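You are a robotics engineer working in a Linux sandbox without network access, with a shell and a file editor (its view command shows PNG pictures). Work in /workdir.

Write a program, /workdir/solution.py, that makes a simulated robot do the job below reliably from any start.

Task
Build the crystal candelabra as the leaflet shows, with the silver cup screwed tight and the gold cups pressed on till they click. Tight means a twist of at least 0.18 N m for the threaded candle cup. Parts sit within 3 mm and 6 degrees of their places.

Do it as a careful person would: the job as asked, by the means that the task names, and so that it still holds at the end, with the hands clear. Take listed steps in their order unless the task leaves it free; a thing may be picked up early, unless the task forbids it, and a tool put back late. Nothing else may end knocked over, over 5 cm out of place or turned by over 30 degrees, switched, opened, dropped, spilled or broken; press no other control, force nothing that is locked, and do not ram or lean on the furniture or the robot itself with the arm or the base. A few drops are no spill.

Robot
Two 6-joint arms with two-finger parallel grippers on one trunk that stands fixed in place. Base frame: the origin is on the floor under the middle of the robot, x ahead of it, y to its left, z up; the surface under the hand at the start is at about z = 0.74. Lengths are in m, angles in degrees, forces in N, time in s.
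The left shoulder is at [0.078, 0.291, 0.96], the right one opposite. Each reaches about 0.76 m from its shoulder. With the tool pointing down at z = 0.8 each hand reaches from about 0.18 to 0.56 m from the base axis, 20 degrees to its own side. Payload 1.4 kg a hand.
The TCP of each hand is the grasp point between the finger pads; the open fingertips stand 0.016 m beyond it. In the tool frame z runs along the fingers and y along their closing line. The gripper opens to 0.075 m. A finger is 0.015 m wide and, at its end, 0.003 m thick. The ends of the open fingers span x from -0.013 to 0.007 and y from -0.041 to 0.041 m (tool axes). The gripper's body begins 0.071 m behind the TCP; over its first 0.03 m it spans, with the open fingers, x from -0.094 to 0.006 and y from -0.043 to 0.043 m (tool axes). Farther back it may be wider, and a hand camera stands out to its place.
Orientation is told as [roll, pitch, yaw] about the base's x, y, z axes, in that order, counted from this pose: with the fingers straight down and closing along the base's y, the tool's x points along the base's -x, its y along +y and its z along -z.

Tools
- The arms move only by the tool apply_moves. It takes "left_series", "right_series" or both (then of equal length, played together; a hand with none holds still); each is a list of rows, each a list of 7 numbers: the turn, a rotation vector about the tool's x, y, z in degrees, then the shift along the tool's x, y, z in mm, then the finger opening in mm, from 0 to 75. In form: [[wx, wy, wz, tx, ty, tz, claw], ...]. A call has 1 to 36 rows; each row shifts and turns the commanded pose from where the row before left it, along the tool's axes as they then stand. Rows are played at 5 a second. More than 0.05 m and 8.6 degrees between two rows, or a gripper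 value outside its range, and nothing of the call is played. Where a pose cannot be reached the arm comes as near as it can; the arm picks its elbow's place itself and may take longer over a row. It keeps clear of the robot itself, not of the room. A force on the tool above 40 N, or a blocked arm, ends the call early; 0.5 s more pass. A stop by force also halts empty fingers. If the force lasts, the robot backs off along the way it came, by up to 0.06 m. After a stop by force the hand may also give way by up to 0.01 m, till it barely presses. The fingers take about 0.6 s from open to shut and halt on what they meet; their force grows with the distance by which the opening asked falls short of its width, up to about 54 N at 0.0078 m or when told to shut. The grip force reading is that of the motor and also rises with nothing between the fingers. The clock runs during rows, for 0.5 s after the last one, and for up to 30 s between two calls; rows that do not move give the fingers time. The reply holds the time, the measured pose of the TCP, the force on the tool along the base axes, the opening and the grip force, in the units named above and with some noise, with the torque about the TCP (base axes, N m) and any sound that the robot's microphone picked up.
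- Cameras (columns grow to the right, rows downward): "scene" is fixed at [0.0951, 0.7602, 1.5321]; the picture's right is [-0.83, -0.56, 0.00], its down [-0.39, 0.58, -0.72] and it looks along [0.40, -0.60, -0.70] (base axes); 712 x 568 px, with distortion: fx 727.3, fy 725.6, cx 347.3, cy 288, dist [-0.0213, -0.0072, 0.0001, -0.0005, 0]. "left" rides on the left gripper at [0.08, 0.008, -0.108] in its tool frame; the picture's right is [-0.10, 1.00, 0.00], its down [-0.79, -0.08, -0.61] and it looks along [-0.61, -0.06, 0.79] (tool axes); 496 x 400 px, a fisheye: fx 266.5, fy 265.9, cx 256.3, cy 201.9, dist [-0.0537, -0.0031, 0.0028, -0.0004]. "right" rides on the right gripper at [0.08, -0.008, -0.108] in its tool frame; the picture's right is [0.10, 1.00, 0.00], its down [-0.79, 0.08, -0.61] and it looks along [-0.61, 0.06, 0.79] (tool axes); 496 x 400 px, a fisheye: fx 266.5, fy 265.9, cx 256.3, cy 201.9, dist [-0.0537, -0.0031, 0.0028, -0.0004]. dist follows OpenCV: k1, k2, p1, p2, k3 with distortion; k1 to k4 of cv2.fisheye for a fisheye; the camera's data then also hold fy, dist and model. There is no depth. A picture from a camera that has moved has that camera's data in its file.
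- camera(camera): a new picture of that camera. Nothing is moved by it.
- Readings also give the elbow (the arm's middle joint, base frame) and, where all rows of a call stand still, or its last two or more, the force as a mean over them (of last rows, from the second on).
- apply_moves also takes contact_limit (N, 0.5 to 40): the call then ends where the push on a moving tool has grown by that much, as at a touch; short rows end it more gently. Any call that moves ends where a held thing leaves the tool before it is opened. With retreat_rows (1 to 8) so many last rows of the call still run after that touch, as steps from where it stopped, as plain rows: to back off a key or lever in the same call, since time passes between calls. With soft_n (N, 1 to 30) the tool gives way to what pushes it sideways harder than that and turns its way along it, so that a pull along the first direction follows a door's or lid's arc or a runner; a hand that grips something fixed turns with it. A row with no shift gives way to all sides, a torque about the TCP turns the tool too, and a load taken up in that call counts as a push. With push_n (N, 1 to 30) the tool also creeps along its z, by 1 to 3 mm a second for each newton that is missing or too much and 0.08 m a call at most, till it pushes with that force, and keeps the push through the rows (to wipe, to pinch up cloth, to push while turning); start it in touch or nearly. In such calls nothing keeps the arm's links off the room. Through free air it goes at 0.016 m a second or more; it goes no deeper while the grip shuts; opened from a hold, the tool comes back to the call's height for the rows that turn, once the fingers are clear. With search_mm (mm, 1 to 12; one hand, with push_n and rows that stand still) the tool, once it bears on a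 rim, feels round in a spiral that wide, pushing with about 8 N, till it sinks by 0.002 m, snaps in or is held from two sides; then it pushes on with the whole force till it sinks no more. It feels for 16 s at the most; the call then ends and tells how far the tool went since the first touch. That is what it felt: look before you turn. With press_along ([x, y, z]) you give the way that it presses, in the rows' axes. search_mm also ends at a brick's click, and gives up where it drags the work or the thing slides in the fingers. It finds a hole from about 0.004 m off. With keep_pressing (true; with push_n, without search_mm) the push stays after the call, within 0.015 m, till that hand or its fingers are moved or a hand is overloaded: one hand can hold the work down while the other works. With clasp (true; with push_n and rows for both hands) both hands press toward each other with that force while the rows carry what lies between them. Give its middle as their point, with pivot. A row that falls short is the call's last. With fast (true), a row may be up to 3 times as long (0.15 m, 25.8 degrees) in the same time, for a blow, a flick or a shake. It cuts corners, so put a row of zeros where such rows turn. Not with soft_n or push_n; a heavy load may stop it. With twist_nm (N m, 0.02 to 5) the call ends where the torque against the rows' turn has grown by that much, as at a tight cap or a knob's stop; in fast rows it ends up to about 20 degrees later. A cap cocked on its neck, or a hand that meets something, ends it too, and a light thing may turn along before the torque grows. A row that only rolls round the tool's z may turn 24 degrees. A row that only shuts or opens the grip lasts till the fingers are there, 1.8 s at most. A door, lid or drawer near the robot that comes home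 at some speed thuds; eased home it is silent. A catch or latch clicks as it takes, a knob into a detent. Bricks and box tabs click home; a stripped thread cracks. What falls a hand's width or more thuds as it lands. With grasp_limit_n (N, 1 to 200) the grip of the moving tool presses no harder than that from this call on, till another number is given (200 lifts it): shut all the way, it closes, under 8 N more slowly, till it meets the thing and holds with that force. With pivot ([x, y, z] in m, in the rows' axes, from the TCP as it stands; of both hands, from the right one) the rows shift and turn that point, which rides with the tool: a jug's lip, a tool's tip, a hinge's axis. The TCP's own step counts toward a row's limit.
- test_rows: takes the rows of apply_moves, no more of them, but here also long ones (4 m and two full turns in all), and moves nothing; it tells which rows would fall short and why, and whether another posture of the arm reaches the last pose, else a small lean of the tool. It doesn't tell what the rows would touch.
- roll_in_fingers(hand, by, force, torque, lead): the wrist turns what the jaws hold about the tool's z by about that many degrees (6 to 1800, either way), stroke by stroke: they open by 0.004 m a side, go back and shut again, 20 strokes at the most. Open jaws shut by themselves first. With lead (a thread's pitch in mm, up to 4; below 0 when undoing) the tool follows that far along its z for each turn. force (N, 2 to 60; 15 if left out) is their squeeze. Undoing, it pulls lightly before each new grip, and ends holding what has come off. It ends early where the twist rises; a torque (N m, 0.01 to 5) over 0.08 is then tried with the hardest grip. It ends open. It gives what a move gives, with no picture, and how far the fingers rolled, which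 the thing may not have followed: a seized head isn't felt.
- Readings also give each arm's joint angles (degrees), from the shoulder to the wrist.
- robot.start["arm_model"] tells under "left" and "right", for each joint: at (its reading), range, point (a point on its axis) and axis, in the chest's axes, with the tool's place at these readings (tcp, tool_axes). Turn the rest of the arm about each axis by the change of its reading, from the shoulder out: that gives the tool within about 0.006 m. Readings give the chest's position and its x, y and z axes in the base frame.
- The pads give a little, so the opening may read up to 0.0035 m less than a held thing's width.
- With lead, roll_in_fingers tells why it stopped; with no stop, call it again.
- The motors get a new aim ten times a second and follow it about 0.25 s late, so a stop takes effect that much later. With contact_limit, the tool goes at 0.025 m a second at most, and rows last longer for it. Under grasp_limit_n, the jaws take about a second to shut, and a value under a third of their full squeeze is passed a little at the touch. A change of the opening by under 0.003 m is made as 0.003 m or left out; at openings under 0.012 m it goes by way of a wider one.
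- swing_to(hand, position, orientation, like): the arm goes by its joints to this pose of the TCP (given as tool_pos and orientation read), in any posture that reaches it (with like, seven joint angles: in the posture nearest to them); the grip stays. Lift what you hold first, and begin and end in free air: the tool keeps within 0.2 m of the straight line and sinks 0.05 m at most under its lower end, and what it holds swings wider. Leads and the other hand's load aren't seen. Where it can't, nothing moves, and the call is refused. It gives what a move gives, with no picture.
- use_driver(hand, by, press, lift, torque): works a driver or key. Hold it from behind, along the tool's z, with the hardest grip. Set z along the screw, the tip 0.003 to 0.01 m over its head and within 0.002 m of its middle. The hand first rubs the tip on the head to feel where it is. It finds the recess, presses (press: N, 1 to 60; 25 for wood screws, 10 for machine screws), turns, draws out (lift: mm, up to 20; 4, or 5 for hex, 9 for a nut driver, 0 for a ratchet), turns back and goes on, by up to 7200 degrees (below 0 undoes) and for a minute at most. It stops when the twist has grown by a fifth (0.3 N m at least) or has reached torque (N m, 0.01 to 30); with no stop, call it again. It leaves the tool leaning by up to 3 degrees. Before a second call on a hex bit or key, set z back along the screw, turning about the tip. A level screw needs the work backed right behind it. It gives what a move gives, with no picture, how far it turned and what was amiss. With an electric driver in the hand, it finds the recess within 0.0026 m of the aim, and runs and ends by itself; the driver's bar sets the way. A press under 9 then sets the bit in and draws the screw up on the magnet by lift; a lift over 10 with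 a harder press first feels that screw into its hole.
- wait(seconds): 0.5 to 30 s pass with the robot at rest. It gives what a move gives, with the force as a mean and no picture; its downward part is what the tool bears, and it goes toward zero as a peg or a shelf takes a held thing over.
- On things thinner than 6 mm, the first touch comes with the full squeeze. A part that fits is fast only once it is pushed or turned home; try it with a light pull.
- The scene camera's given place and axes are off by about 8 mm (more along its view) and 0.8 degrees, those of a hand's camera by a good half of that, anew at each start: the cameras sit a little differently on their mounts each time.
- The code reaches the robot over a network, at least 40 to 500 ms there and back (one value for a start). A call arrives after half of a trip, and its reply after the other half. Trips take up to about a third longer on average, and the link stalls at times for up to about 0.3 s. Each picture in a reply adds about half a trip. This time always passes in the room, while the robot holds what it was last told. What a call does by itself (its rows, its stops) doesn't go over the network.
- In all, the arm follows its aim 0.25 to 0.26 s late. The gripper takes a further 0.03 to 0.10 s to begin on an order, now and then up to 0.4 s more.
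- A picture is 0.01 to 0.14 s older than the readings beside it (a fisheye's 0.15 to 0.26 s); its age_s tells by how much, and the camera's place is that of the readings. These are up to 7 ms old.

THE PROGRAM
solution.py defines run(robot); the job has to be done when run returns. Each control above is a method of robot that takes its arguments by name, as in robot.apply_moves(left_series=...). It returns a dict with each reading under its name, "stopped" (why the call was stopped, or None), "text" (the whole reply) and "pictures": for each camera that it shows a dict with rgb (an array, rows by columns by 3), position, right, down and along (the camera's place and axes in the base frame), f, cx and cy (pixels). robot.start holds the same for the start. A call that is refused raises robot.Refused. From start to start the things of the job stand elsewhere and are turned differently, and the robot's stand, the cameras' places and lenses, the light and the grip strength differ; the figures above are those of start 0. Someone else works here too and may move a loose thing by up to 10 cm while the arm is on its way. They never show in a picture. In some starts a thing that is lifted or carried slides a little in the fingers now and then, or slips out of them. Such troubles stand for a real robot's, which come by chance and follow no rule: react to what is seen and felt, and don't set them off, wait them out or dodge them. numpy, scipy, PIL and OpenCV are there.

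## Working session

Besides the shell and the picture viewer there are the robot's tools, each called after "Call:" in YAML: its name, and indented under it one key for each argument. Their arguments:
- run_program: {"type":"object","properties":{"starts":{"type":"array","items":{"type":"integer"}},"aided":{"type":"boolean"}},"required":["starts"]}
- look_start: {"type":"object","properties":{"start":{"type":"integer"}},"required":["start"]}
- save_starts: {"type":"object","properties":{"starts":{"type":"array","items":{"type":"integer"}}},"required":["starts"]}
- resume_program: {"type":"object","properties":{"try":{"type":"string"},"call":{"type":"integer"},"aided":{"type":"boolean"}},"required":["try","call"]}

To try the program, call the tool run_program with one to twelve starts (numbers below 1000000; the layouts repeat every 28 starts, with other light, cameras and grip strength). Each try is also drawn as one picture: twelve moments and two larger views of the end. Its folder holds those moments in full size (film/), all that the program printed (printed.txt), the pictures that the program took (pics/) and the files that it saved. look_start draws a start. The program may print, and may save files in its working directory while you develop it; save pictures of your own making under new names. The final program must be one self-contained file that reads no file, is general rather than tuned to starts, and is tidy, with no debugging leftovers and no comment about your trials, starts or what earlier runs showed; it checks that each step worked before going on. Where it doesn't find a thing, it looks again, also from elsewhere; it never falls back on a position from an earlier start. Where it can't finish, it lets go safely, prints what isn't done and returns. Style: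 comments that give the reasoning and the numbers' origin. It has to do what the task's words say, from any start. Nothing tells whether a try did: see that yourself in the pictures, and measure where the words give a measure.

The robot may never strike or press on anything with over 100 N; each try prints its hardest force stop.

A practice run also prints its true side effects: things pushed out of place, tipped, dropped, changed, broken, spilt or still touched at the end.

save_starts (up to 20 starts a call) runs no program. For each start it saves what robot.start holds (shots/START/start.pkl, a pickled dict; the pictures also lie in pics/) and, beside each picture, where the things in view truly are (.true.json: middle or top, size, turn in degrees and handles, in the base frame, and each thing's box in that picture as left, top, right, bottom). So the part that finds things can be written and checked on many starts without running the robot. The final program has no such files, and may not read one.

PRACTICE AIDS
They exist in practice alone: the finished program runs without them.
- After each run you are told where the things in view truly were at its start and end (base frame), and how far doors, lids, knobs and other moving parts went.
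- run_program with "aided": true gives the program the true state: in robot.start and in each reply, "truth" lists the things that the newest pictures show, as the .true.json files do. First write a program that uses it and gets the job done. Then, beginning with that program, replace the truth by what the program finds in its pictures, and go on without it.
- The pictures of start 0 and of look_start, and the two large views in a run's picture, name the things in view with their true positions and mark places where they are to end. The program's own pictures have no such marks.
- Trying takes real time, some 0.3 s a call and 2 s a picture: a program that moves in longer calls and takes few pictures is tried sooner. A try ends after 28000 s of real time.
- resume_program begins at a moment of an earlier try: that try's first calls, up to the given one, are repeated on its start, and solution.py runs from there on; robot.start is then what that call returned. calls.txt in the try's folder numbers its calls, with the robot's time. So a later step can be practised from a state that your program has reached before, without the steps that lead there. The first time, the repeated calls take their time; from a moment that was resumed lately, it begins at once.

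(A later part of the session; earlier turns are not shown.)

```bash
cd /workdir; ls; ls src tmp runs; wc -l src/*
```

```text
pics
runs
shots
solution.py
src
start0
tmp
runs:
003_start0
004_start0
005_start0
005_start1
005_start14
006_start0
007_start0
008_start0
009_start0
010_start0
011_start0
012_start0
013_start0
014_start0
015_start0
016_start0
017_start0
018_start0
019_start0
020_start0

src:
00_head.py
10_kin.py
20_cam.py
30_shapes.py
32_parts.py
40_fit.py
45_calib.py
50_motion.py
55_grips.py
60_rig.py
65_skills.py
x_base.py
x_dev.py

tmp:
a.png
b.png
build.sh
cal0.pkl
cal1.pkl
cal14.pkl
camm.py
ck.py
ck_foot.pkl
ck_ring.pkl
dbg.py
e10.py
e2.py
e3.py
e4.py
e5.py
e6.py
e7.py
e8.py
e9.py
errm.py
g0.png
g12.png
g16.png
g20.png
g24.png
g4.png
g8.png
gold17.pkl
kin0.py
lay.py
lib.py
prof.py
sfm.py
shapefit.py
sheet.py
t.py
view.py
vox0.npy
vox75.npy
world0.pkl
world0.py
   11 src/00_head.py
  255 src/10_kin.py
   68 src/20_cam.py
  176 src/30_shapes.py
   67 src/32_parts.py
  172 src/40_fit.py
  115 src/45_calib.py
  229 src/50_motion.py
   60 src/55_grips.py
  197 src/60_rig.py
  218 src/65_skills.py
   78 src/x_base.py
   69 src/x_dev.py
 1715 total
```

```bash
cd /workdir; cat src/00_head.py src/10_kin.py src/20_cam.py src/30_shapes.py
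```

```text
import functools
import math

import cv2
import numpy as np
from scipy import ndimage
from scipy.sparse.csgraph import dijkstra
from scipy.spatial import ConvexHull, cKDTree
from scipy.spatial.distance import cdist
from scipy.spatial.transform import Rotation

# ======================================================================================
# Small helpers. Lengths are metres and angles radians unless a name says otherwise.
# ======================================================================================

MM = 0.001
DEG = math.pi / 180
TABLE = 0.74
UP = np.array([0.0, 0.0, 1.0])
HANDS = ("left", "right")
SIDE = {"left": 1.0, "right": -1.0}
OTHER = {"left": "right", "right": "left"}


class Trouble(Exception):
    """A step did not work out; the caller may look again and retry."""


def norm(v):
    return np.linalg.norm(v, axis=-1)


def unit(v):
    return v / np.maximum(norm(v), 1e-12)[..., None]


def wrap(angle, period=2 * math.pi):
    return (angle + period / 2) % period - period / 2


def flat(angle):
    """The level unit vector with this heading."""
    return np.stack([np.cos(angle), np.sin(angle), np.zeros_like(angle)], -1)


def about(axis, angle):
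    """Rotation matrices about the coordinate axis 0, 1 or 2."""
    c, s = np.cos(angle), np.sin(angle)
    i, j = (axis + 1) % 3, (axis + 2) % 3
    R = np.zeros(np.shape(angle) + (3, 3))
    R[..., axis, axis] = 1
    R[..., i, i], R[..., i, j], R[..., j, i], R[..., j, j] = c, -s, s, c
    return R


def turn(rotvec):
    return Rotation.from_rotvec(rotvec).as_matrix()


def rotvec(R):
    return Rotation.from_matrix(R).as_rotvec()


def skew(v):
    return np.cross(np.eye(3), v[..., None, :])


def swing(a, b):
    """The smallest rotation that takes the unit vector a to b."""
    axis = np.cross(a, b)
    return turn(unit(axis) * math.atan2(norm(axis), a @ b))


def angle_between(a, b):
    return np.arctan2(norm(np.cross(a, b)), (a * b).sum(-1))


def attitude(heading, lean, bank=0.0):
    """Tool axes: fingers leaning from straight down toward a heading, banked about them."""
    return about(2, heading) @ about(1, math.pi - np.asarray(lean)) @ about(2, bank)


def apply(R, v):
    return (R @ np.asarray(v, float)[..., None])[..., 0]


class Pose:
    """One rigid placement or a stack of them: axes R (as columns) and origin p."""

    def __init__(self, R, p):
        self.R, self.p = np.asarray(R, float), np.asarray(p, float)

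    def __matmul__(self, other):
        if isinstance(other, Pose):
            return Pose(self.R @ other.R, self.p + apply(self.R, other.p))
        return self.p + (np.asarray(other) @ self.R.T if self.R.ndim == 2 else apply(self.R, other))

    def __getitem__(self, index):
        count = np.broadcast_shapes(self.R.shape[:-2], self.p.shape[:-1])
        return Pose(np.broadcast_to(self.R, count + (3, 3))[index], np.broadcast_to(self.p, count + (3,))[index])

    def inv(self):
        back = self.R.swapaxes(-1, -2)
        return Pose(back, -apply(back, self.p))

    def local(self, points):
        return (points - self.p) @ self.R if self.R.ndim == 2 else apply(self.R.swapaxes(-1, -2), points - self.p)

    def shifted(self, shift):
        return Pose(self.R, self.p + shift)

    def turned(self, R, pivot):
        return Pose(R @ self.R, pivot + apply(R, self.p - pivot))

    def minus(self, other):
        """The turn and the shift (base axes) that lead from the other pose to this one."""
        return np.r_[rotvec(self.R @ other.R.T), self.p - other.p]

    def plus(self, move):
        return Pose(turn(move[..., :3]) @ self.R, self.p + move[..., 3:])

    @property
    def axis(self):
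        return self.R[..., 2]


# ======================================================================================
# The arms. The link lengths are those of robot.start["arm_model"], turned back to the
# posture with the upper arm upright and the forearm and fingers pointing ahead; the six
# angles here count from that posture, with the same signs for both arms.
# ======================================================================================

LINKS = np.array([[0, 0, 0], [0.02, 0, 0], [0, 0, 0.264], [0.245, 0, 0.06], [0.074, 0, 0], [0, 0, 0]])
JOINT_AXES = (2, 1, 1, 1, 2, 0)
TOOL_AXES = np.array([[0.0, 0, 1], [0, 1, 0], [-1, 0, 0]])
WRIST = np.array([-0.044, 0, -0.1663])  # where the last two joint axes cross, in the tool frame
LOWEST = np.array([-148, -88, -88, -88, -88, -118]) * DEG
HIGHEST = np.array([148, 118, 85, 88, 88, 118]) * DEG
# How stiffly the joints follow their command (N m per rad), from their lag under a known weight.
STIFFNESS = np.array([400, 400, 450, 14, 12, 10])
NO_LOAD = np.zeros(6)
# Rough mass (kg) and its middle for the links from the upper arm on. They only shape the sag,
# whose size the calibration finds.
LINK_MASSES = ((1.5, (0, 0, 0.13)), (1.0, (0.125, 0, 0.05)), (0.45, (0.055, 0, 0.04)),
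               (0.4, (0.035, 0, 0)), (0.65, (0.065, 0, 0)))


def stated_base(hand):
    """The arm's first axis, at the height of its shoulder."""
    return Pose(np.eye(3), [0.06, 0.3 * SIDE[hand], 0.96])


def link_frames(base, q):
    """Origins (..., 6, 3) and axes (..., 6, 3, 3) of the links at joint angles q (..., 6)."""
    R, p = base.R, base.p + np.zeros(q.shape[:-1] + (3,))
    origins, axes = [], []
    for k in range(6):
        p = p + R @ LINKS[k]
        R = R @ about(JOINT_AXES[k], q[..., k])
        origins.append(p)
        axes.append(R)
    return np.stack(origins, -2), np.stack(axes, -3)


def forward(base, q):
    origins, axes = link_frames(base, q)
    R = axes[..., 5, :, :] @ TOOL_AXES
    return Pose(R, origins[..., 5, :] - R @ WRIST)


def inverse(base, tool):
    """Joint angles (elbow up) for one or many tool poses; NaN where out of reach."""
    w = base.local(tool.p + tool.R @ WRIST)
    yaw = np.arctan2(w[..., 1], w[..., 0])
    L = about(2, -yaw) @ base.R.T @ tool.R @ TOOL_AXES.T
    pitch = np.arctan2(-L[..., 2, 0], L[..., 0, 0])
    x = np.hypot(w[..., 0], w[..., 1]) - LINKS[1, 0] - LINKS[4, 0] * np.cos(pitch)
    z = w[..., 2] + LINKS[4, 0] * np.sin(pitch)
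    upper, fore, far = LINKS[2, 2], norm(LINKS[3]), np.hypot(x, z)
    with np.errstate(invalid="ignore"):
        lift = np.arctan2(x, z) - np.arccos((upper**2 + far**2 - fore**2) / (2 * upper * far))
        elbow = math.pi - np.arccos((upper**2 + fore**2 - far**2) / (2 * upper * fore))
    elbow = elbow - math.atan2(LINKS[3, 0], LINKS[3, 2])
    return np.stack([yaw, lift, elbow, pitch - lift - elbow, np.arcsin(np.clip(L[..., 1, 0], -1, 1)),
                     np.arctan2(-L[..., 1, 2], L[..., 1, 1])], -1)


def joint_axes(axes):
    return np.stack([axes[..., k, :, JOINT_AXES[k]] for k in range(6)], -2)


def gravity_torque(base, q):
    origins, axes = link_frames(base, q)
    along, torque = joint_axes(axes), np.zeros(q.shape)
    for k, (mass, middle) in enumerate(LINK_MASSES, 1):
        lever = (origins[..., k, :] + axes[..., k, :, :] @ middle)[..., None, :] - origins[..., :k + 1, :]
        torque[..., :k + 1] += (along[..., :k + 1, :] * np.cross(lever, -9.81 * mass * UP)).sum(-1)
    return torque


def load_torque(base, q, load):
    """The joint torques from a load: a force on the hand (base axes) and where it acts (tool frame)."""
    origins, axes = link_frames(base, q)
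    lever = (forward(base, q) @ load[3:])[..., None, :] - origins
    return (joint_axes(axes) * np.cross(lever, load[:3])).sum(-1)


def camera_mount(hand):
    """The camera's stated place in the tool frame (axes: right, down, along)."""
    s = SIDE[hand]
    along, right = unit(np.array([-0.609, -0.0597 * s, 0.791])), np.array([-0.0975 * s, 0.9952, 0])
    down = unit(np.cross(along, right))
    return Pose(np.stack([np.cross(down, along), down, along], 1), [0.08, 0.008 * s, -0.108])


class ArmModel:
    """Where an arm truly is for its readings.

    The joints read with an offset and give under the arm's weight, the camera sits off its mount
    and the arm off its stand. `errors` holds 6 offsets, 6 sags (rad per N m), the mount's turn
    and shift, and the stand's turn and shift.
    """

    # Usual values and scatter of these errors, from fits to a few hundred pictures.
    USUAL = np.r_[np.zeros(6), np.array([0, 0.035, 0.04, 0.3, 0.8, 0]) * DEG, np.zeros(12)]
    SCATTER = np.r_[np.array([0.5, 0.5, 0.5, 2, 2, 3]) * DEG, np.array([1e-3, 0.01, 0.01, 0.05, 0.2, 1e-3]) * DEG,
                    [0.3 * DEG] * 3, 6 * MM, 2.5 * MM, 6 * MM, [0.3 * DEG] * 3, [5 * MM] * 3]

    def __init__(self, hand):
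        self.hand, self.stated = hand, stated_base(hand)
        self.set(self.USUAL.copy())

    def set(self, errors):
        mount = camera_mount(self.hand)
        self.errors = errors
        self.mount = Pose(turn(errors[12:15]) @ mount.R, mount.p + errors[15:18])
        self.base = Pose(turn(errors[18:21]), self.stated.p + errors[21:24])

    def torque(self, q, load):
        return gravity_torque(self.base, q) + load_torque(self.base, q, load)

    def true_joints(self, read, torque):
        return read + self.errors[:6] + self.errors[6:12] * torque

    def read_joints(self, true, load):
        read = true - self.errors[:6]
        return read - self.errors[6:12] * self.torque(read, load)

    def camera(self, read, torque):
        return forward(self.base, self.true_joints(read, torque)) @ self.mount

    def camera_slopes(self, read, torque):
        """How the camera turns and shifts (6 rows, base axes) with each of the errors."""
        origins, axes = link_frames(self.base, self.true_joints(read, torque))
        along, tool, eye = joint_axes(axes), axes[5] @ TOOL_AXES, self.camera(read, torque).p
        joints = np.c_[along, np.cross(along, eye - origins)].T
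        zero, one = np.zeros((3, 3)), np.eye(3)
        return np.c_[joints, joints * torque, np.r_[tool, zero], np.r_[zero, tool],
                     np.r_[one, -skew(eye - self.base.p)], np.r_[zero, one]]

    def slack(self, q):
        """How far the true angles q are from the nearest joint stop; negative when out of reach."""
        read = q - self.errors[:6]
        return np.nan_to_num(np.minimum(read - LOWEST, HIGHEST - read).min(-1), nan=-1.0)


# ======================================================================================
# Pictures, and the calibration of both arms from them
# ======================================================================================

class Picture:
    """One picture of a hand camera with the camera's true place."""

    def __init__(self, data, model, gap, others=(), load=NO_LOAD):
        self.model, self.hand, self.others = model, model.hand, list(others)
        self.rgb = np.asarray(data["rgb"], np.uint8)
        self.focal = np.array([data["f"], data["fy"]])
        self.middle = np.array([data["cx"], data["cy"]])
        self.bend = np.r_[np.asarray(data["dist"], float)[::-1], 1.0]
        axes = np.array([data["right"], data["down"], data["along"]]).T
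        told = Pose(turn(rotvec(axes)), data["position"])
        self.read = inverse(model.stated, told @ camera_mount(self.hand).inv())
        self.torque = model.torque(self.read, load)
        self.place()
        self.free = self.off_gripper(gap)

    def edges(self):
        return EdgeMap(self.rgb)

    def off_gripper(self, gap):
        """The pixels that show neither the hand's own gripper nor the black rim of the fisheye."""
        lit = cv2.blur(self.rgb.max(2), (3, 3)) > 14
        rows, columns = np.indices(lit.shape)
        centre = np.hypot(columns - self.middle[0], rows - self.middle[1]) < 0.9 * self.focal[0]
        free = cv2.erode((lit | centre).astype(np.uint8), np.ones((9, 9), np.uint8), borderValue=0)
        for body in gripper(self.hand, self.tool, gap)[:3]:
            for solid in body.shape.solids:
                outline = cv2.convexHull((self.project(body.pose @ solid.creases[0]) * 4).astype(np.int32))
                cv2.fillConvexPoly(free, outline, 0, shift=2)
                cv2.polylines(free, [outline], True, 0, 6, shift=2)
        return free

    def place(self, nudge=np.zeros(6)):
        """Place the camera by the arm's model, nudged by a small turn and shift."""
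        camera = self.model.camera(self.read, self.torque)
        self.camera = Pose(turn(nudge[:3]) @ camera.R, camera.p + nudge[3:])
        self.tool = self.camera @ self.model.mount.inv()

    def pixels(self, local):
        """Pixels of points given in the camera's own axes (OpenCV's fisheye model)."""
        off = np.hypot(local[..., 0], local[..., 1])
        theta = np.arctan2(off, local[..., 2])
        reach = theta * np.polyval(self.bend, np.minimum(theta, 1.4) ** 2) / np.maximum(off, 1e-9)
        return self.middle + self.focal * local[..., :2] * reach[..., None]

    def project(self, points):
        return self.pixels(self.camera.local(points))

    def local_rays(self, pixels):
        xy = (pixels - self.middle) / self.focal
        theta = reach = np.maximum(norm(xy), 1e-9)
        for _ in range(8):
            theta = reach / np.polyval(self.bend, theta**2)
        return np.concatenate([xy * (np.sin(theta) / reach)[..., None], np.cos(theta)[..., None]], -1)

    def rays(self, pixels):
        return self.local_rays(pixels) @ self.camera.R.T

    def on_level(self, pixels, z):
        rays = self.rays(pixels)
        return self.camera.p + rays * ((z - self.camera.p[2]) / np.minimum(rays[..., 2], -1e-3))[..., None]



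# ======================================================================================
# Shapes. One description serves to keep clear of a thing (signed distance, surface dots)
# and to find it in a picture (the edges that it shows from a given eye).
# ======================================================================================

def spaced(length, step):
    """Evenly spread shares of a length, about a step apart."""
    count = max(1, int(math.ceil(length / step)))
    return (np.arange(count) + 0.5) / count


class Lathe:
    """A turned solid: its section as (radius, height) corners in mm, anticlockwise."""

    CELL, BORDER = 0.2 * MM, 12 * MM

    def __init__(self, section, at=(0, 0, 0)):
        self.at, self.corners = np.array(at) * MM, np.array(section, float) * MM
        self.sides = np.roll(self.corners, -1, 0) - self.corners
        self.normals = unit(self.sides[:, ::-1] * [1, -1])
        self.outer = 2 * self.corners[:, 0] + self.sides[:, 0] > 0  # the axis itself is no surface
        self.low = np.array([0, self.corners[:, 1].min() - self.BORDER])
        self.high = self.corners.max(0) + self.BORDER
        self.table = None
        self.creases = self.rings()

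    def around(self, rz, angle):
        return flat(angle) * rz[..., :1] + UP * rz[..., 1:]

    def rings(self):
        """Points on the corner circles: place, tangent, the two faces' normals, length."""
        counts = np.where(self.corners[:, 0] > 0, np.clip(self.corners[:, 0] * 3200, 20, 90), 0).astype(int)
        k = np.repeat(np.arange(len(counts)), counts)
        angle = np.concatenate([spaced(n, 1) for n in counts if n]) * 2 * math.pi
        return (self.at + self.around(self.corners[k], angle), flat(angle + math.pi / 2),
                self.around(self.normals[k - 1], angle), self.around(self.normals[k], angle),
                2 * math.pi * self.corners[k, 0] / counts[k])

    def flanks(self, eye):
        """Points on the straight lines along which the cones turn away from the eye."""
        eye = eye - self.at
        with np.errstate(divide="ignore", invalid="ignore"):
            cos = (((self.corners - [0, eye[2]]) * self.normals).sum(1) / (self.normals[:, 0] * norm(eye[:2])))
        sides = np.nonzero(self.outer & (np.abs(cos) < 1))[0]
        shares = [spaced(norm(self.sides[k]), 2 * MM) for k in sides] * 2
        counts = np.array([len(s) for s in shares], int)
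        k = np.repeat(np.r_[sides, sides], counts)
        angle = math.atan2(eye[1], eye[0]) + np.arccos(cos[k]) * np.repeat([1] * len(sides) + [-1] * len(sides), counts)
        rz = self.corners[k] + self.sides[k] * np.concatenate(shares + [[]])[:, None]
        return (self.at + self.around(rz, angle), self.around(unit(self.sides[k]), angle),
                self.around(self.normals[k], angle), norm(self.sides[k]) / np.repeat(counts, counts))

    def distance(self, points):
        if self.table is None:
            rz = np.stack(np.meshgrid(*[np.arange(a, b + self.CELL, self.CELL) for a, b in zip(self.low, self.high)],
                                      indexing="ij"), -1)
            gap, inside = np.full(rz.shape[:2], 1.0), np.zeros(rz.shape[:2], bool)
            for corner, side in zip(self.corners[self.outer], self.sides[self.outer]):
                off = rz - corner
                gap = np.minimum(gap, norm(off - np.clip(off @ side / (side @ side), 0, 1)[..., None] * side))
                if side[1]:
                    share = (off[..., 1] + 1e-8) / side[1]
                    inside ^= (share >= 0) & (share < 1) & (off[..., 0] < share * side[0])
            self.table = np.where(inside, -gap, gap)
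        points = points - self.at
        r, z = np.hypot(points[..., 0], points[..., 1]), points[..., 2]
        near_r, near_z = np.minimum(r, self.high[0]), np.clip(z, self.low[1], self.high[1])
        gap = self.table[(near_r / self.CELL + 0.5).astype(int), ((near_z - self.low[1]) / self.CELL + 0.5).astype(int)]
        return gap + 0.7 * np.hypot(r - near_r, z - near_z)

    def dots(self, step):
        rz = np.concatenate([corner + side * (spaced(norm(side), step)[:, None] - 0.5 / math.ceil(norm(side) / step))
                             for corner, side in zip(self.corners[self.outer], self.sides[self.outer])]
                            + [self.corners[~self.outer]])
        return self.at + np.concatenate([self.around(p, 2 * math.pi * spaced(p[0] * 8, step)) for p in rz])


class Convex:
    """The hull of some corners (mm)."""

    def __init__(self, corners):
        self.corners = np.array(corners, float) * MM
        hull = ConvexHull(self.corners)
        self.faces, self.planes = hull.simplices, np.unique(hull.equations.round(6), axis=0)
        rows = []
        for i, neighbours in enumerate(hull.neighbors):
            for corner, k in enumerate(neighbours):
                one, two = hull.equations[[i, k], :3]
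                if i < k and one @ two < 0.9999:
                    a, b = self.corners[np.delete(self.faces[i], corner)]
                    shares = spaced(norm(b - a), 2.5 * MM)
                    rows += [(a + (b - a) * s, unit(b - a), one, two, norm(b - a) / len(shares)) for s in shares]
        self.creases = [np.array(column) for column in zip(*rows)]

    @staticmethod
    def box(x, y, z):
        return Convex([(a, b, c) for a in x for b in y for c in z])

    def flanks(self, eye):
        return np.zeros((0, 3)), np.zeros((0, 3)), np.zeros((0, 3)), np.zeros(0)

    def distance(self, points):
        return (points @ self.planes[:, :3].T + self.planes[:, 3]).max(-1)

    def dots(self, step):
        dots = [self.corners]
        for a, b, c in self.corners[self.faces]:
            u, v = np.meshgrid(*[np.linspace(0, 1, int(norm(side) / step * 2) + 2) for side in (b - a, c - a)])
            dots.append(a + u[u + v <= 1, None] * (b - a) + v[u + v <= 1, None] * (c - a))
        return np.concatenate(dots)


def thin_out(points, step):
    return points[np.sort(np.unique(np.round(points / step).astype(int), axis=0, return_index=True)[1])]


class Shape:
    """A union of solids."""

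    def __init__(self, name, solids, step=3.0):
        self.name, self.solids = name, solids
        dots = np.concatenate([solid.dots(step * MM) for solid in solids])
        self.hull = dots[ConvexHull(dots).vertices]
        self.dots = thin_out(np.r_[self.hull, dots], 0.8 * step * MM)
        self.middle = (dots.min(0) + dots.max(0)) / 2
        self.radius = norm(dots - self.middle).max()
        self.creases = [np.concatenate(column) for column in zip(*[solid.creases for solid in solids])]

    def distance(self, points):
        return np.minimum.reduce([solid.distance(points) for solid in self.solids])

    def edges(self, eye):
        """Outlines and sharp creases that face the eye: points, tangents, outward normals, weights."""
        points, tangents, one, two, length = self.creases
        front = ((eye - points) * one).sum(1) > 0, ((eye - points) * two).sum(1) > 0
        outline = front[0] != front[1]
        keep = outline | (front[0] & front[1] & ((one * two).sum(1) < 0.75))
        found = [(points[keep], tangents[keep], unit(one + two)[keep], (length * np.where(outline, 1, 0.6))[keep])]
        return [np.concatenate(column) for column in zip(*found, *[solid.flanks(eye) for solid in self.solids])]


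class Body:
    """A shape at a pose."""

    def __init__(self, shape, pose):
        self.shape, self.pose = shape, pose

    @property
    def middle(self):
        return self.pose @ self.shape.middle

    def dots(self):
        return self.pose @ self.shape.dots

    def distance(self, points):
        return self.shape.distance(self.pose.local(points))


def hidden(points, eye, bodies):
    """Which points a body or the table hides from the eye (by marching along each line of sight)."""
    way, far = unit(eye - points), norm(eye - points)
    blocked = points[:, 2] < TABLE - 2 * MM
    for body in bodies:
        along = ((body.middle - points) * way).sum(1)
        half = np.sqrt(np.maximum(body.shape.radius**2 - norm(body.middle - points) ** 2 + along**2, 0))
        gone, end = np.maximum(along - half, 0), np.minimum(along + half, far - 15 * MM)
        live = np.nonzero(~blocked & (gone < end))[0]
        start, heading = body.pose.local(points), way @ body.pose.R
        while len(live):
            gap = body.shape.distance(start[live] + heading[live] * gone[live, None])
            blocked[live[gap < 0]] = True
            gone[live] += np.maximum(gap, 1 * MM + 0.02 * gone[live])
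            live = live[(gap >= 0) & (gone[live] < end[live])]
    return blocked
```

```bash
cd /workdir; cat src/32_parts.py src/40_fit.py
```

```text
# The kit's parts, each upright as in the leaflet with its lowest point at the origin. The sections
# (mm) are fitted to close-up pictures of the parts, good to about 0.3 mm.

def bead(radius, height):
    """A faceted ball with flat ends and a bore."""
    end, belt = (0.52 * radius, 0), (0.87 * radius, 0.2 * height)
    half = [(4.4, 0), end, belt]
    return Lathe(half + [(radius, height / 2)] + [(r, height - z) for r, z in half[::-1]])


def cup(stem, bore):
    """A candle cup on a stem of this length."""
    return Lathe([(bore, 0), (9, 0), (9, stem), (14.5, stem + 5), (14.5, stem + 27), (12.5, stem + 27), (11, stem + 22),
                  (11, stem + 8), (0, stem + 8), (0, stem + 6), (3.8, stem + 6), (3.8, 1.5)])


ROD_TOP = 170
FOOT = Shape("foot", [Lathe([(0, 0), (66, 0), (66, 9.5), (61.5, 12.7), (20, 19.3), (14, 26), (0, 26)]),
                      Lathe([(0, 20), (3.6, 20), (3.6, ROD_TOP - 1.7), (2.4, ROD_TOP), (0, ROD_TOP)])], 4)
LARGE_BALL = Shape("large ball", [bead(21, 34)])
SMALL_BALL = Shape("small ball", [bead(18, 30)])
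RING = Shape("spacer ring", [Lathe([(5.7, 0), (10, 0), (14, 2.7), (14, 11.3), (10, 14), (5.7, 14), (4.4, 12), (4.4, 2)])])
DISH = Shape("drip dish", [Lathe([(5.5, 0), (24.5, 0), (27, 3), (27, 12), (23.5, 12), (23.5, 4), (5.5, 4)])])
DROP = Shape("drop", [Lathe([(0, 0), (4.2, 13), (4, 47), (8, 47), (8, 57), (5, 60), (3.5, 60), (2.5, 62.5), (0, 62.5)])], 2)
GOLD_CUP = Shape("gold cup", [cup(8, 5.3)])
SILVER_CUP = Shape("silver cup", [cup(14, 4.4)])
CANDLE = Shape("candle", [Lathe([(0, 0), (10.2, 0), (10.2, 89), (1.5, 89), (4, 95), (0, 106)])])
POST = [(0, 0), (12.8, 0), (12.8, 10), (7.3, 15), (7.3, 19), (12, 25), (12, 28), (3.9, 28), (3.9, 39.5), (2.3, 42), (0, 42)]
POSTS = np.array([(120, 0, 0), (-120, 0, 0)])
EYES = np.array([(60, 0, 0), (-60, 0, 0), (0, 60, 0), (0, -60, 0)])
CROSS_ARM = Shape("cross arm", [
    Lathe([(5.6, 0), (14, 0), (14, 16), (5.6, 16), (4.4, 14), (4.4, 2)]), *[Lathe(POST, at) for at in POSTS],
    *[Lathe([(6.2, 0), (10.5, 0), (10.5, 10), (6.2, 10)], at) for at in EYES],
    *[Convex.box((s * a, s * b), (-5.3, 5.3), (0, 10)) for s in (1, -1) for a, b in ((11, 53), (67, 110))],
    *[Convex.box((-5.3, 5.3), (s * 11, s * 53), (0, 10)) for s in (1, -1)]])

# Weight (N) and the height of its middle (mm), from the arm's lag with the part in hand.
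WEIGHTS = {FOOT: (13.5, 9), LARGE_BALL: (0.8, 17), SMALL_BALL: (0.5, 15), RING: (0.4, 7), DISH: (0.3, 4), DROP: (0.2, 47),
           GOLD_CUP: (0.5, 16), SILVER_CUP: (0.5, 20), CANDLE: (0.25, 42), CROSS_ARM: (3.0, 8)}

# The gripper in the tool frame (mm), carved from pictures that each hand took of the other. A finger
# is given with its pad at y = 0, as rows of height, back edge, front edge and thickness.
FINGER_ROWS = (((16, -2, 7, 3), (0, -17.5, 7.3, 6.5)), ((0, -17.5, 7.3, 6.5), (-40, -64, 8, 23), (-55, -90, 8, 29)),
               ((-55, -90, 8, 29), (-70, -90, 8, 29)))
FINGERS = [Shape("finger", [Convex([(x, s * y, z) for z, back, front, thick in rows for x in (back, front)
                                    for y in (0, thick)]) for rows in FINGER_ROWS], 5) for s in (1, -1)]
PALM = Shape("palm", [Convex.box((-95, 7), (-44, 44), (-88, -69)), Convex.box((-95, -35), (-44, 44), (-69, -56)),
                      Lathe([(0, -205), (31, -205), (31, -84), (0, -84)], (-44, 0, 0))], 8)
CAMERA = {hand: Shape("camera", [Convex.box((74, 101), np.array([-13, 13]) + 8 * side, (-134, -107)),
                                 Convex.box((-15, 76), np.array([-5, 5]) + 8 * side, (-126, -114))], 6)
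          for hand, side in SIDE.items()}


def gripper(hand, tool, gap):
    """The bodies of a hand at a tool pose, fingers first."""
    fingers = [Body(shape, tool.shifted(tool.R[..., 1] * s * gap / 2)) for shape, s in zip(FINGERS, (1, -1))]
    return fingers + [Body(PALM, tool), Body(CAMERA[hand], tool)]


# Generous hulls of the upper arm, the forearm and the wrist, each in its link's axes (mm), and the stand.
LINK_SHAPES = {1: Shape("upper arm", [Convex.box((-40, 40), (-48, 48), (-40, 304))], 15),
               2: Shape("forearm", [Convex([(x + a, y, z + b) for x, z in ((0, 0), (50, 60), (245, 60))
                                            for a in (-36, 36) for b in (-36, 36) for y in (-40, 40)])], 12),
               3: Shape("wrist", [Convex.box((-30, 108), (-36, 36), (-34, 82))], 10)}
STAND = Shape("stand", [Lathe([(0, -220), (65, -220), (65, 45), (0, 45)])], 20)


# ======================================================================================
# Fitting shapes to the edges in pictures
# ======================================================================================

def sample(image, pixels, mode=cv2.INTER_LINEAR):
    """The image's values at any array of pixels; zero outside."""
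    spots = np.ascontiguousarray(pixels, np.float32).reshape(-1, 2)
    padded = np.zeros((-(-len(spots) // 1024) * 1024 + 1024, 2), np.float32)
    padded[:len(spots)] = spots
    values = cv2.remap(image, padded.reshape(-1, 1024, 2), None, mode)
    return values.reshape((-1,) + image.shape[2:])[:len(spots)].reshape(pixels.shape[:-1] + image.shape[2:])


class EdgeMap:
    """A picture's colour gradients, and from them how strongly an edge of each direction shows."""

    # Brightness and two colour differences. Those count more, since shadows leave them alone.
    CHANNELS = np.array([[0.33, 0.34, 0.33], [0.8, -0.8, 0], [0.4, 0.4, -0.8]], np.float32)

    def __init__(self, rgb):
        image = cv2.GaussianBlur(rgb.astype(np.float32) @ self.CHANNELS.T, (0, 0), 0.6)
        self.dx, self.dy = (cv2.Scharr(image, cv2.CV_32F, *d) / 32 for d in ((1, 0), (0, 1)))
        xx, yy, xy = ((a * b).sum(2) for a, b in ((self.dx, self.dx), (self.dy, self.dy), (self.dx, self.dy)))
        self.grain = math.sqrt(np.percentile((xx + yy)[100:300, 100:400], 30)) + 0.2
        usual = cv2.GaussianBlur(xx + yy, (0, 0), 1.5) + (2.5 * self.grain) ** 2
        # Doubled-angle form: against a curve's doubled normal it gives about 1 on an edge along the
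        # curve, -1 on one across it, and nothing on average in clutter.
        field = np.stack([xx - yy, 2 * xy], -1) / usual[..., None]
        self.fields = {0: field / np.maximum(norm(field), 1)[..., None]}

    def agreement(self, pixels, normals, blur=0):
        if blur not in self.fields:
            self.fields[blur] = cv2.GaussianBlur(self.fields[0], (0, 0), blur) * math.hypot(1, blur)
        field, x, y = sample(self.fields[blur], pixels), normals[..., 0], normals[..., 1]
        return field[..., 0] * (x * x - y * y) + field[..., 1] * 2 * x * y

    def peaks(self, pixels, normals, reach):
        """Edges met along each normal: their offsets (pixels) and their strengths (0 to 1, 0 for none)."""
        steps = np.arange(-reach - 0.5, reach + 0.6, 0.5)
        spots = pixels[:, None] + normals[:, None] * steps[:, None]
        dx, dy = sample(self.dx, spots, cv2.INTER_CUBIC), sample(self.dy, spots, cv2.INTER_CUBIC)
        x, y = normals[:, 0, None, None], normals[:, 1, None, None]
        across, along = norm(dx * x + dy * y), norm(dy * x - dx * y)
        before, here, after = across[:, :-2], across[:, 1:-1], across[:, 2:]
        offset = steps[1:-1] + 0.25 * (after - before) / np.maximum(2 * here - before - after, 1e-6)
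        clear = np.maximum(here**2 - 3 * along[:, 1:-1] ** 2, 0)
        strength = clear / (here**2 + (3 * self.grain) ** 2) * np.sqrt(here / (across.max(1)[:, None] + 1e-6))
        peak = (here > before) & (here >= after)
        return np.where(peak, offset, 0), strength * peak


def freedom(shift, tilt=0.0, spin=0.0, axes=np.eye(3)):
    """How far a pose may be off (one sigma), as columns of turn and shift, in the given axes."""
    sizes = np.r_[tilt, tilt, spin, np.broadcast_to(shift, 3)]
    return (np.kron(np.eye(2), axes) * sizes)[:, sizes > 0]


class Guess:
    """Bodies that move as one, their freedom about a pivot, and how far from it their edges count."""

    def __init__(self, bodies, free, pivot=None, within=np.inf):
        self.bodies, self.free, self.within = bodies, free, within
        self.pivot = bodies[0].middle if pivot is None else pivot
        self.start, self.state = [body.pose for body in bodies], np.zeros(free.shape[1])
        self.score = self.seen = 0.0

    def set(self, state):
        self.state, move = state, self.free @ state
        for body, pose in zip(self.bodies, self.start):
            body.pose = pose.turned(turn(move[:3]), self.pivot).shifted(move[3:])

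    @property
    def centre(self):
        return self.pivot + self.free[3:] @ self.state

    def edges(self, picture, others):
        edges = visible_edges(self.bodies, picture, others)
        return [column[norm(edges[0] - self.centre) < self.within] for column in edges]


def visible_edges(bodies, picture, others):
    """Edge points of the bodies that the picture shows: places, tangents and weights (pixels of edge)."""
    eye, found = picture.camera.p, []
    for body in bodies:
        points, tangents, normals, weights = body.shape.edges(body.pose.local(eye))
        found.append((body.pose @ points, tangents @ body.pose.R.T, normals @ body.pose.R.T, weights))
    points, tangents, normals, weights = [np.concatenate(column) for column in zip(*found)]
    keep = np.nonzero(sample(picture.free, picture.project(points), cv2.INTER_NEAREST))[0]
    keep = keep[~hidden(points[keep] + 0.4 * MM * normals[keep], eye, list(bodies) + others + picture.others)]
    points, tangents = points[keep], tangents[keep]
    shown = norm(np.cross(tangents, unit(points - eye))) * picture.focal[0] / norm(points - eye)
    return points, tangents, weights[keep] * shown


def edge_normals(picture, points, tangents):
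    pixels = picture.project(points)
    return pixels, unit(picture.project(points + 1e-4 * tangents) - pixels)[..., ::-1] * [1, -1]


def search(guess, pictures, others, count=600, blur=1.0):
    """Move the guess to where it agrees best with the pictures (turning it by a few degrees at most).

    Tries `count` states over its freedom, then more round the best of them; returns the best merit.
    """
    random, centre, views = np.random.default_rng(0), guess.centre, [guess.edges(p, others) for p in pictures]

    def merits(states, blur):
        moves = (states - guess.state) @ guess.free.T
        R, total = turn(moves[:, :3]).transpose(0, 2, 1), -2 * (states**2).sum(1)
        for picture, (points, tangents, weights) in zip(pictures, views):
            every = len(points) // 100 + 1
            pixels, normals = edge_normals(picture, centre + moves[:, None, 3:] + (points[::every] - centre) @ R, tangents[::every] @ R)
            total += picture.edges.agreement(pixels, normals, blur) @ weights[::every] * every
        return total

    size = len(guess.state)
    states = np.r_[[guess.state], random.normal(0, 1.1, (count, size))]
    best = states[np.argsort(-merits(states, blur))[:8]]
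    states = (best + random.normal(0, min(0.4, 1.5 * count ** (-1 / size)), (count // 16, 8, size))).reshape(-1, size)
    states = np.r_[best, states]
    total = merits(states, min(blur, 1.0))
    guess.set(states[np.argmax(total)])
    return total.max()


def fit(guesses, pictures, others=(), reach=4.0, play=1.0):
    """Draw the guesses onto the pictures' edges, from up to `reach` pixels away.

    Each camera may be off a little too, alike for all guesses, so their places relative to each
    other come out better than their own. Sets each guess's score (0 to 1) and pixels of edge seen.
    """
    ends = np.cumsum([0] + [len(g.state) for g in guesses] + [6] * len(pictures))
    blocks = [slice(a, b) for a, b in zip(ends, ends[1:])]
    loose, nudges = np.r_[[0.1 * DEG] * 3, [0.3 * MM] * 3] * play, np.zeros((len(pictures), 6))
    tolerances = np.r_[np.geomspace(reach / 2, 0.6, 5), 0.6]
    for round_, tolerance in enumerate(tolerances):
        if round_ % 3 == 0:
            rest = [list(others) + [b for h in guesses if h is not g for b in h.bodies] for g in guesses]
            edges = [[g.edges(p, r) for p in pictures] for g, r in zip(guesses, rest)]
            frames = [g.bodies[0].pose.inv() for g in guesses]
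        now = np.concatenate([g.state for g in guesses] + [nudges.ravel()])
        H, b = np.eye(len(now)), -now
        for guess, block, frame, views in zip(guesses, blocks, frames, edges):
            moved, guess.score, guess.seen = guess.bodies[0].pose @ frame, 0.0, 1e-6
            for picture, own, nudge, (points, tangents, weights) in zip(pictures, blocks[len(guesses):], nudges * loose, views):
                if not len(points):
                    continue
                eye = picture.camera.p
                points, tangents = moved @ points, tangents @ moved.R.T
                shown = points + nudge[3:] + np.cross(nudge[:3], points - eye)
                pixels, normals = edge_normals(picture, shown, tangents)
                offsets, strengths = picture.edges.peaks(pixels, normals, max(2.0, round(2.5 * tolerance)))
                pull = strengths * np.exp(-0.5 * (offsets / tolerance) ** 2)
                miss, sure = (pull * offsets).sum(1) / (pull.sum(1) + 1e-9), pull.max(1)
                slope = ((picture.project(shown[:, None] + 1e-5 * np.eye(3)) - pixels[:, None]) * normals[:, None]).sum(2) / 1e-5
                J = np.zeros((len(points), len(now)))
                J[:, block] = np.c_[np.cross(points - guess.centre, slope), slope] @ guess.free
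                J[:, own] = np.c_[np.cross(points - eye, slope), slope] * loose
                # An edge's errors hang together over some 8 pixels of its length.
                weighted = J.T * (weights * sure / 8 / tolerance**2)
                H, b = H + weighted @ J, b + weighted @ miss
                guess.score, guess.seen = guess.score + weights @ sure, guess.seen + weights.sum()
            guess.score /= guess.seen
        spread = np.linalg.inv(H)
        now = now + 1.3 * spread @ b
        for guess, block in zip(guesses, blocks):
            guess.set(now[block])
            guess.spread = guess.free @ spread[block, block] @ guess.free.T
        nudges = now[ends[len(guesses)]:].reshape(-1, 6)
    return nudges * loose
```

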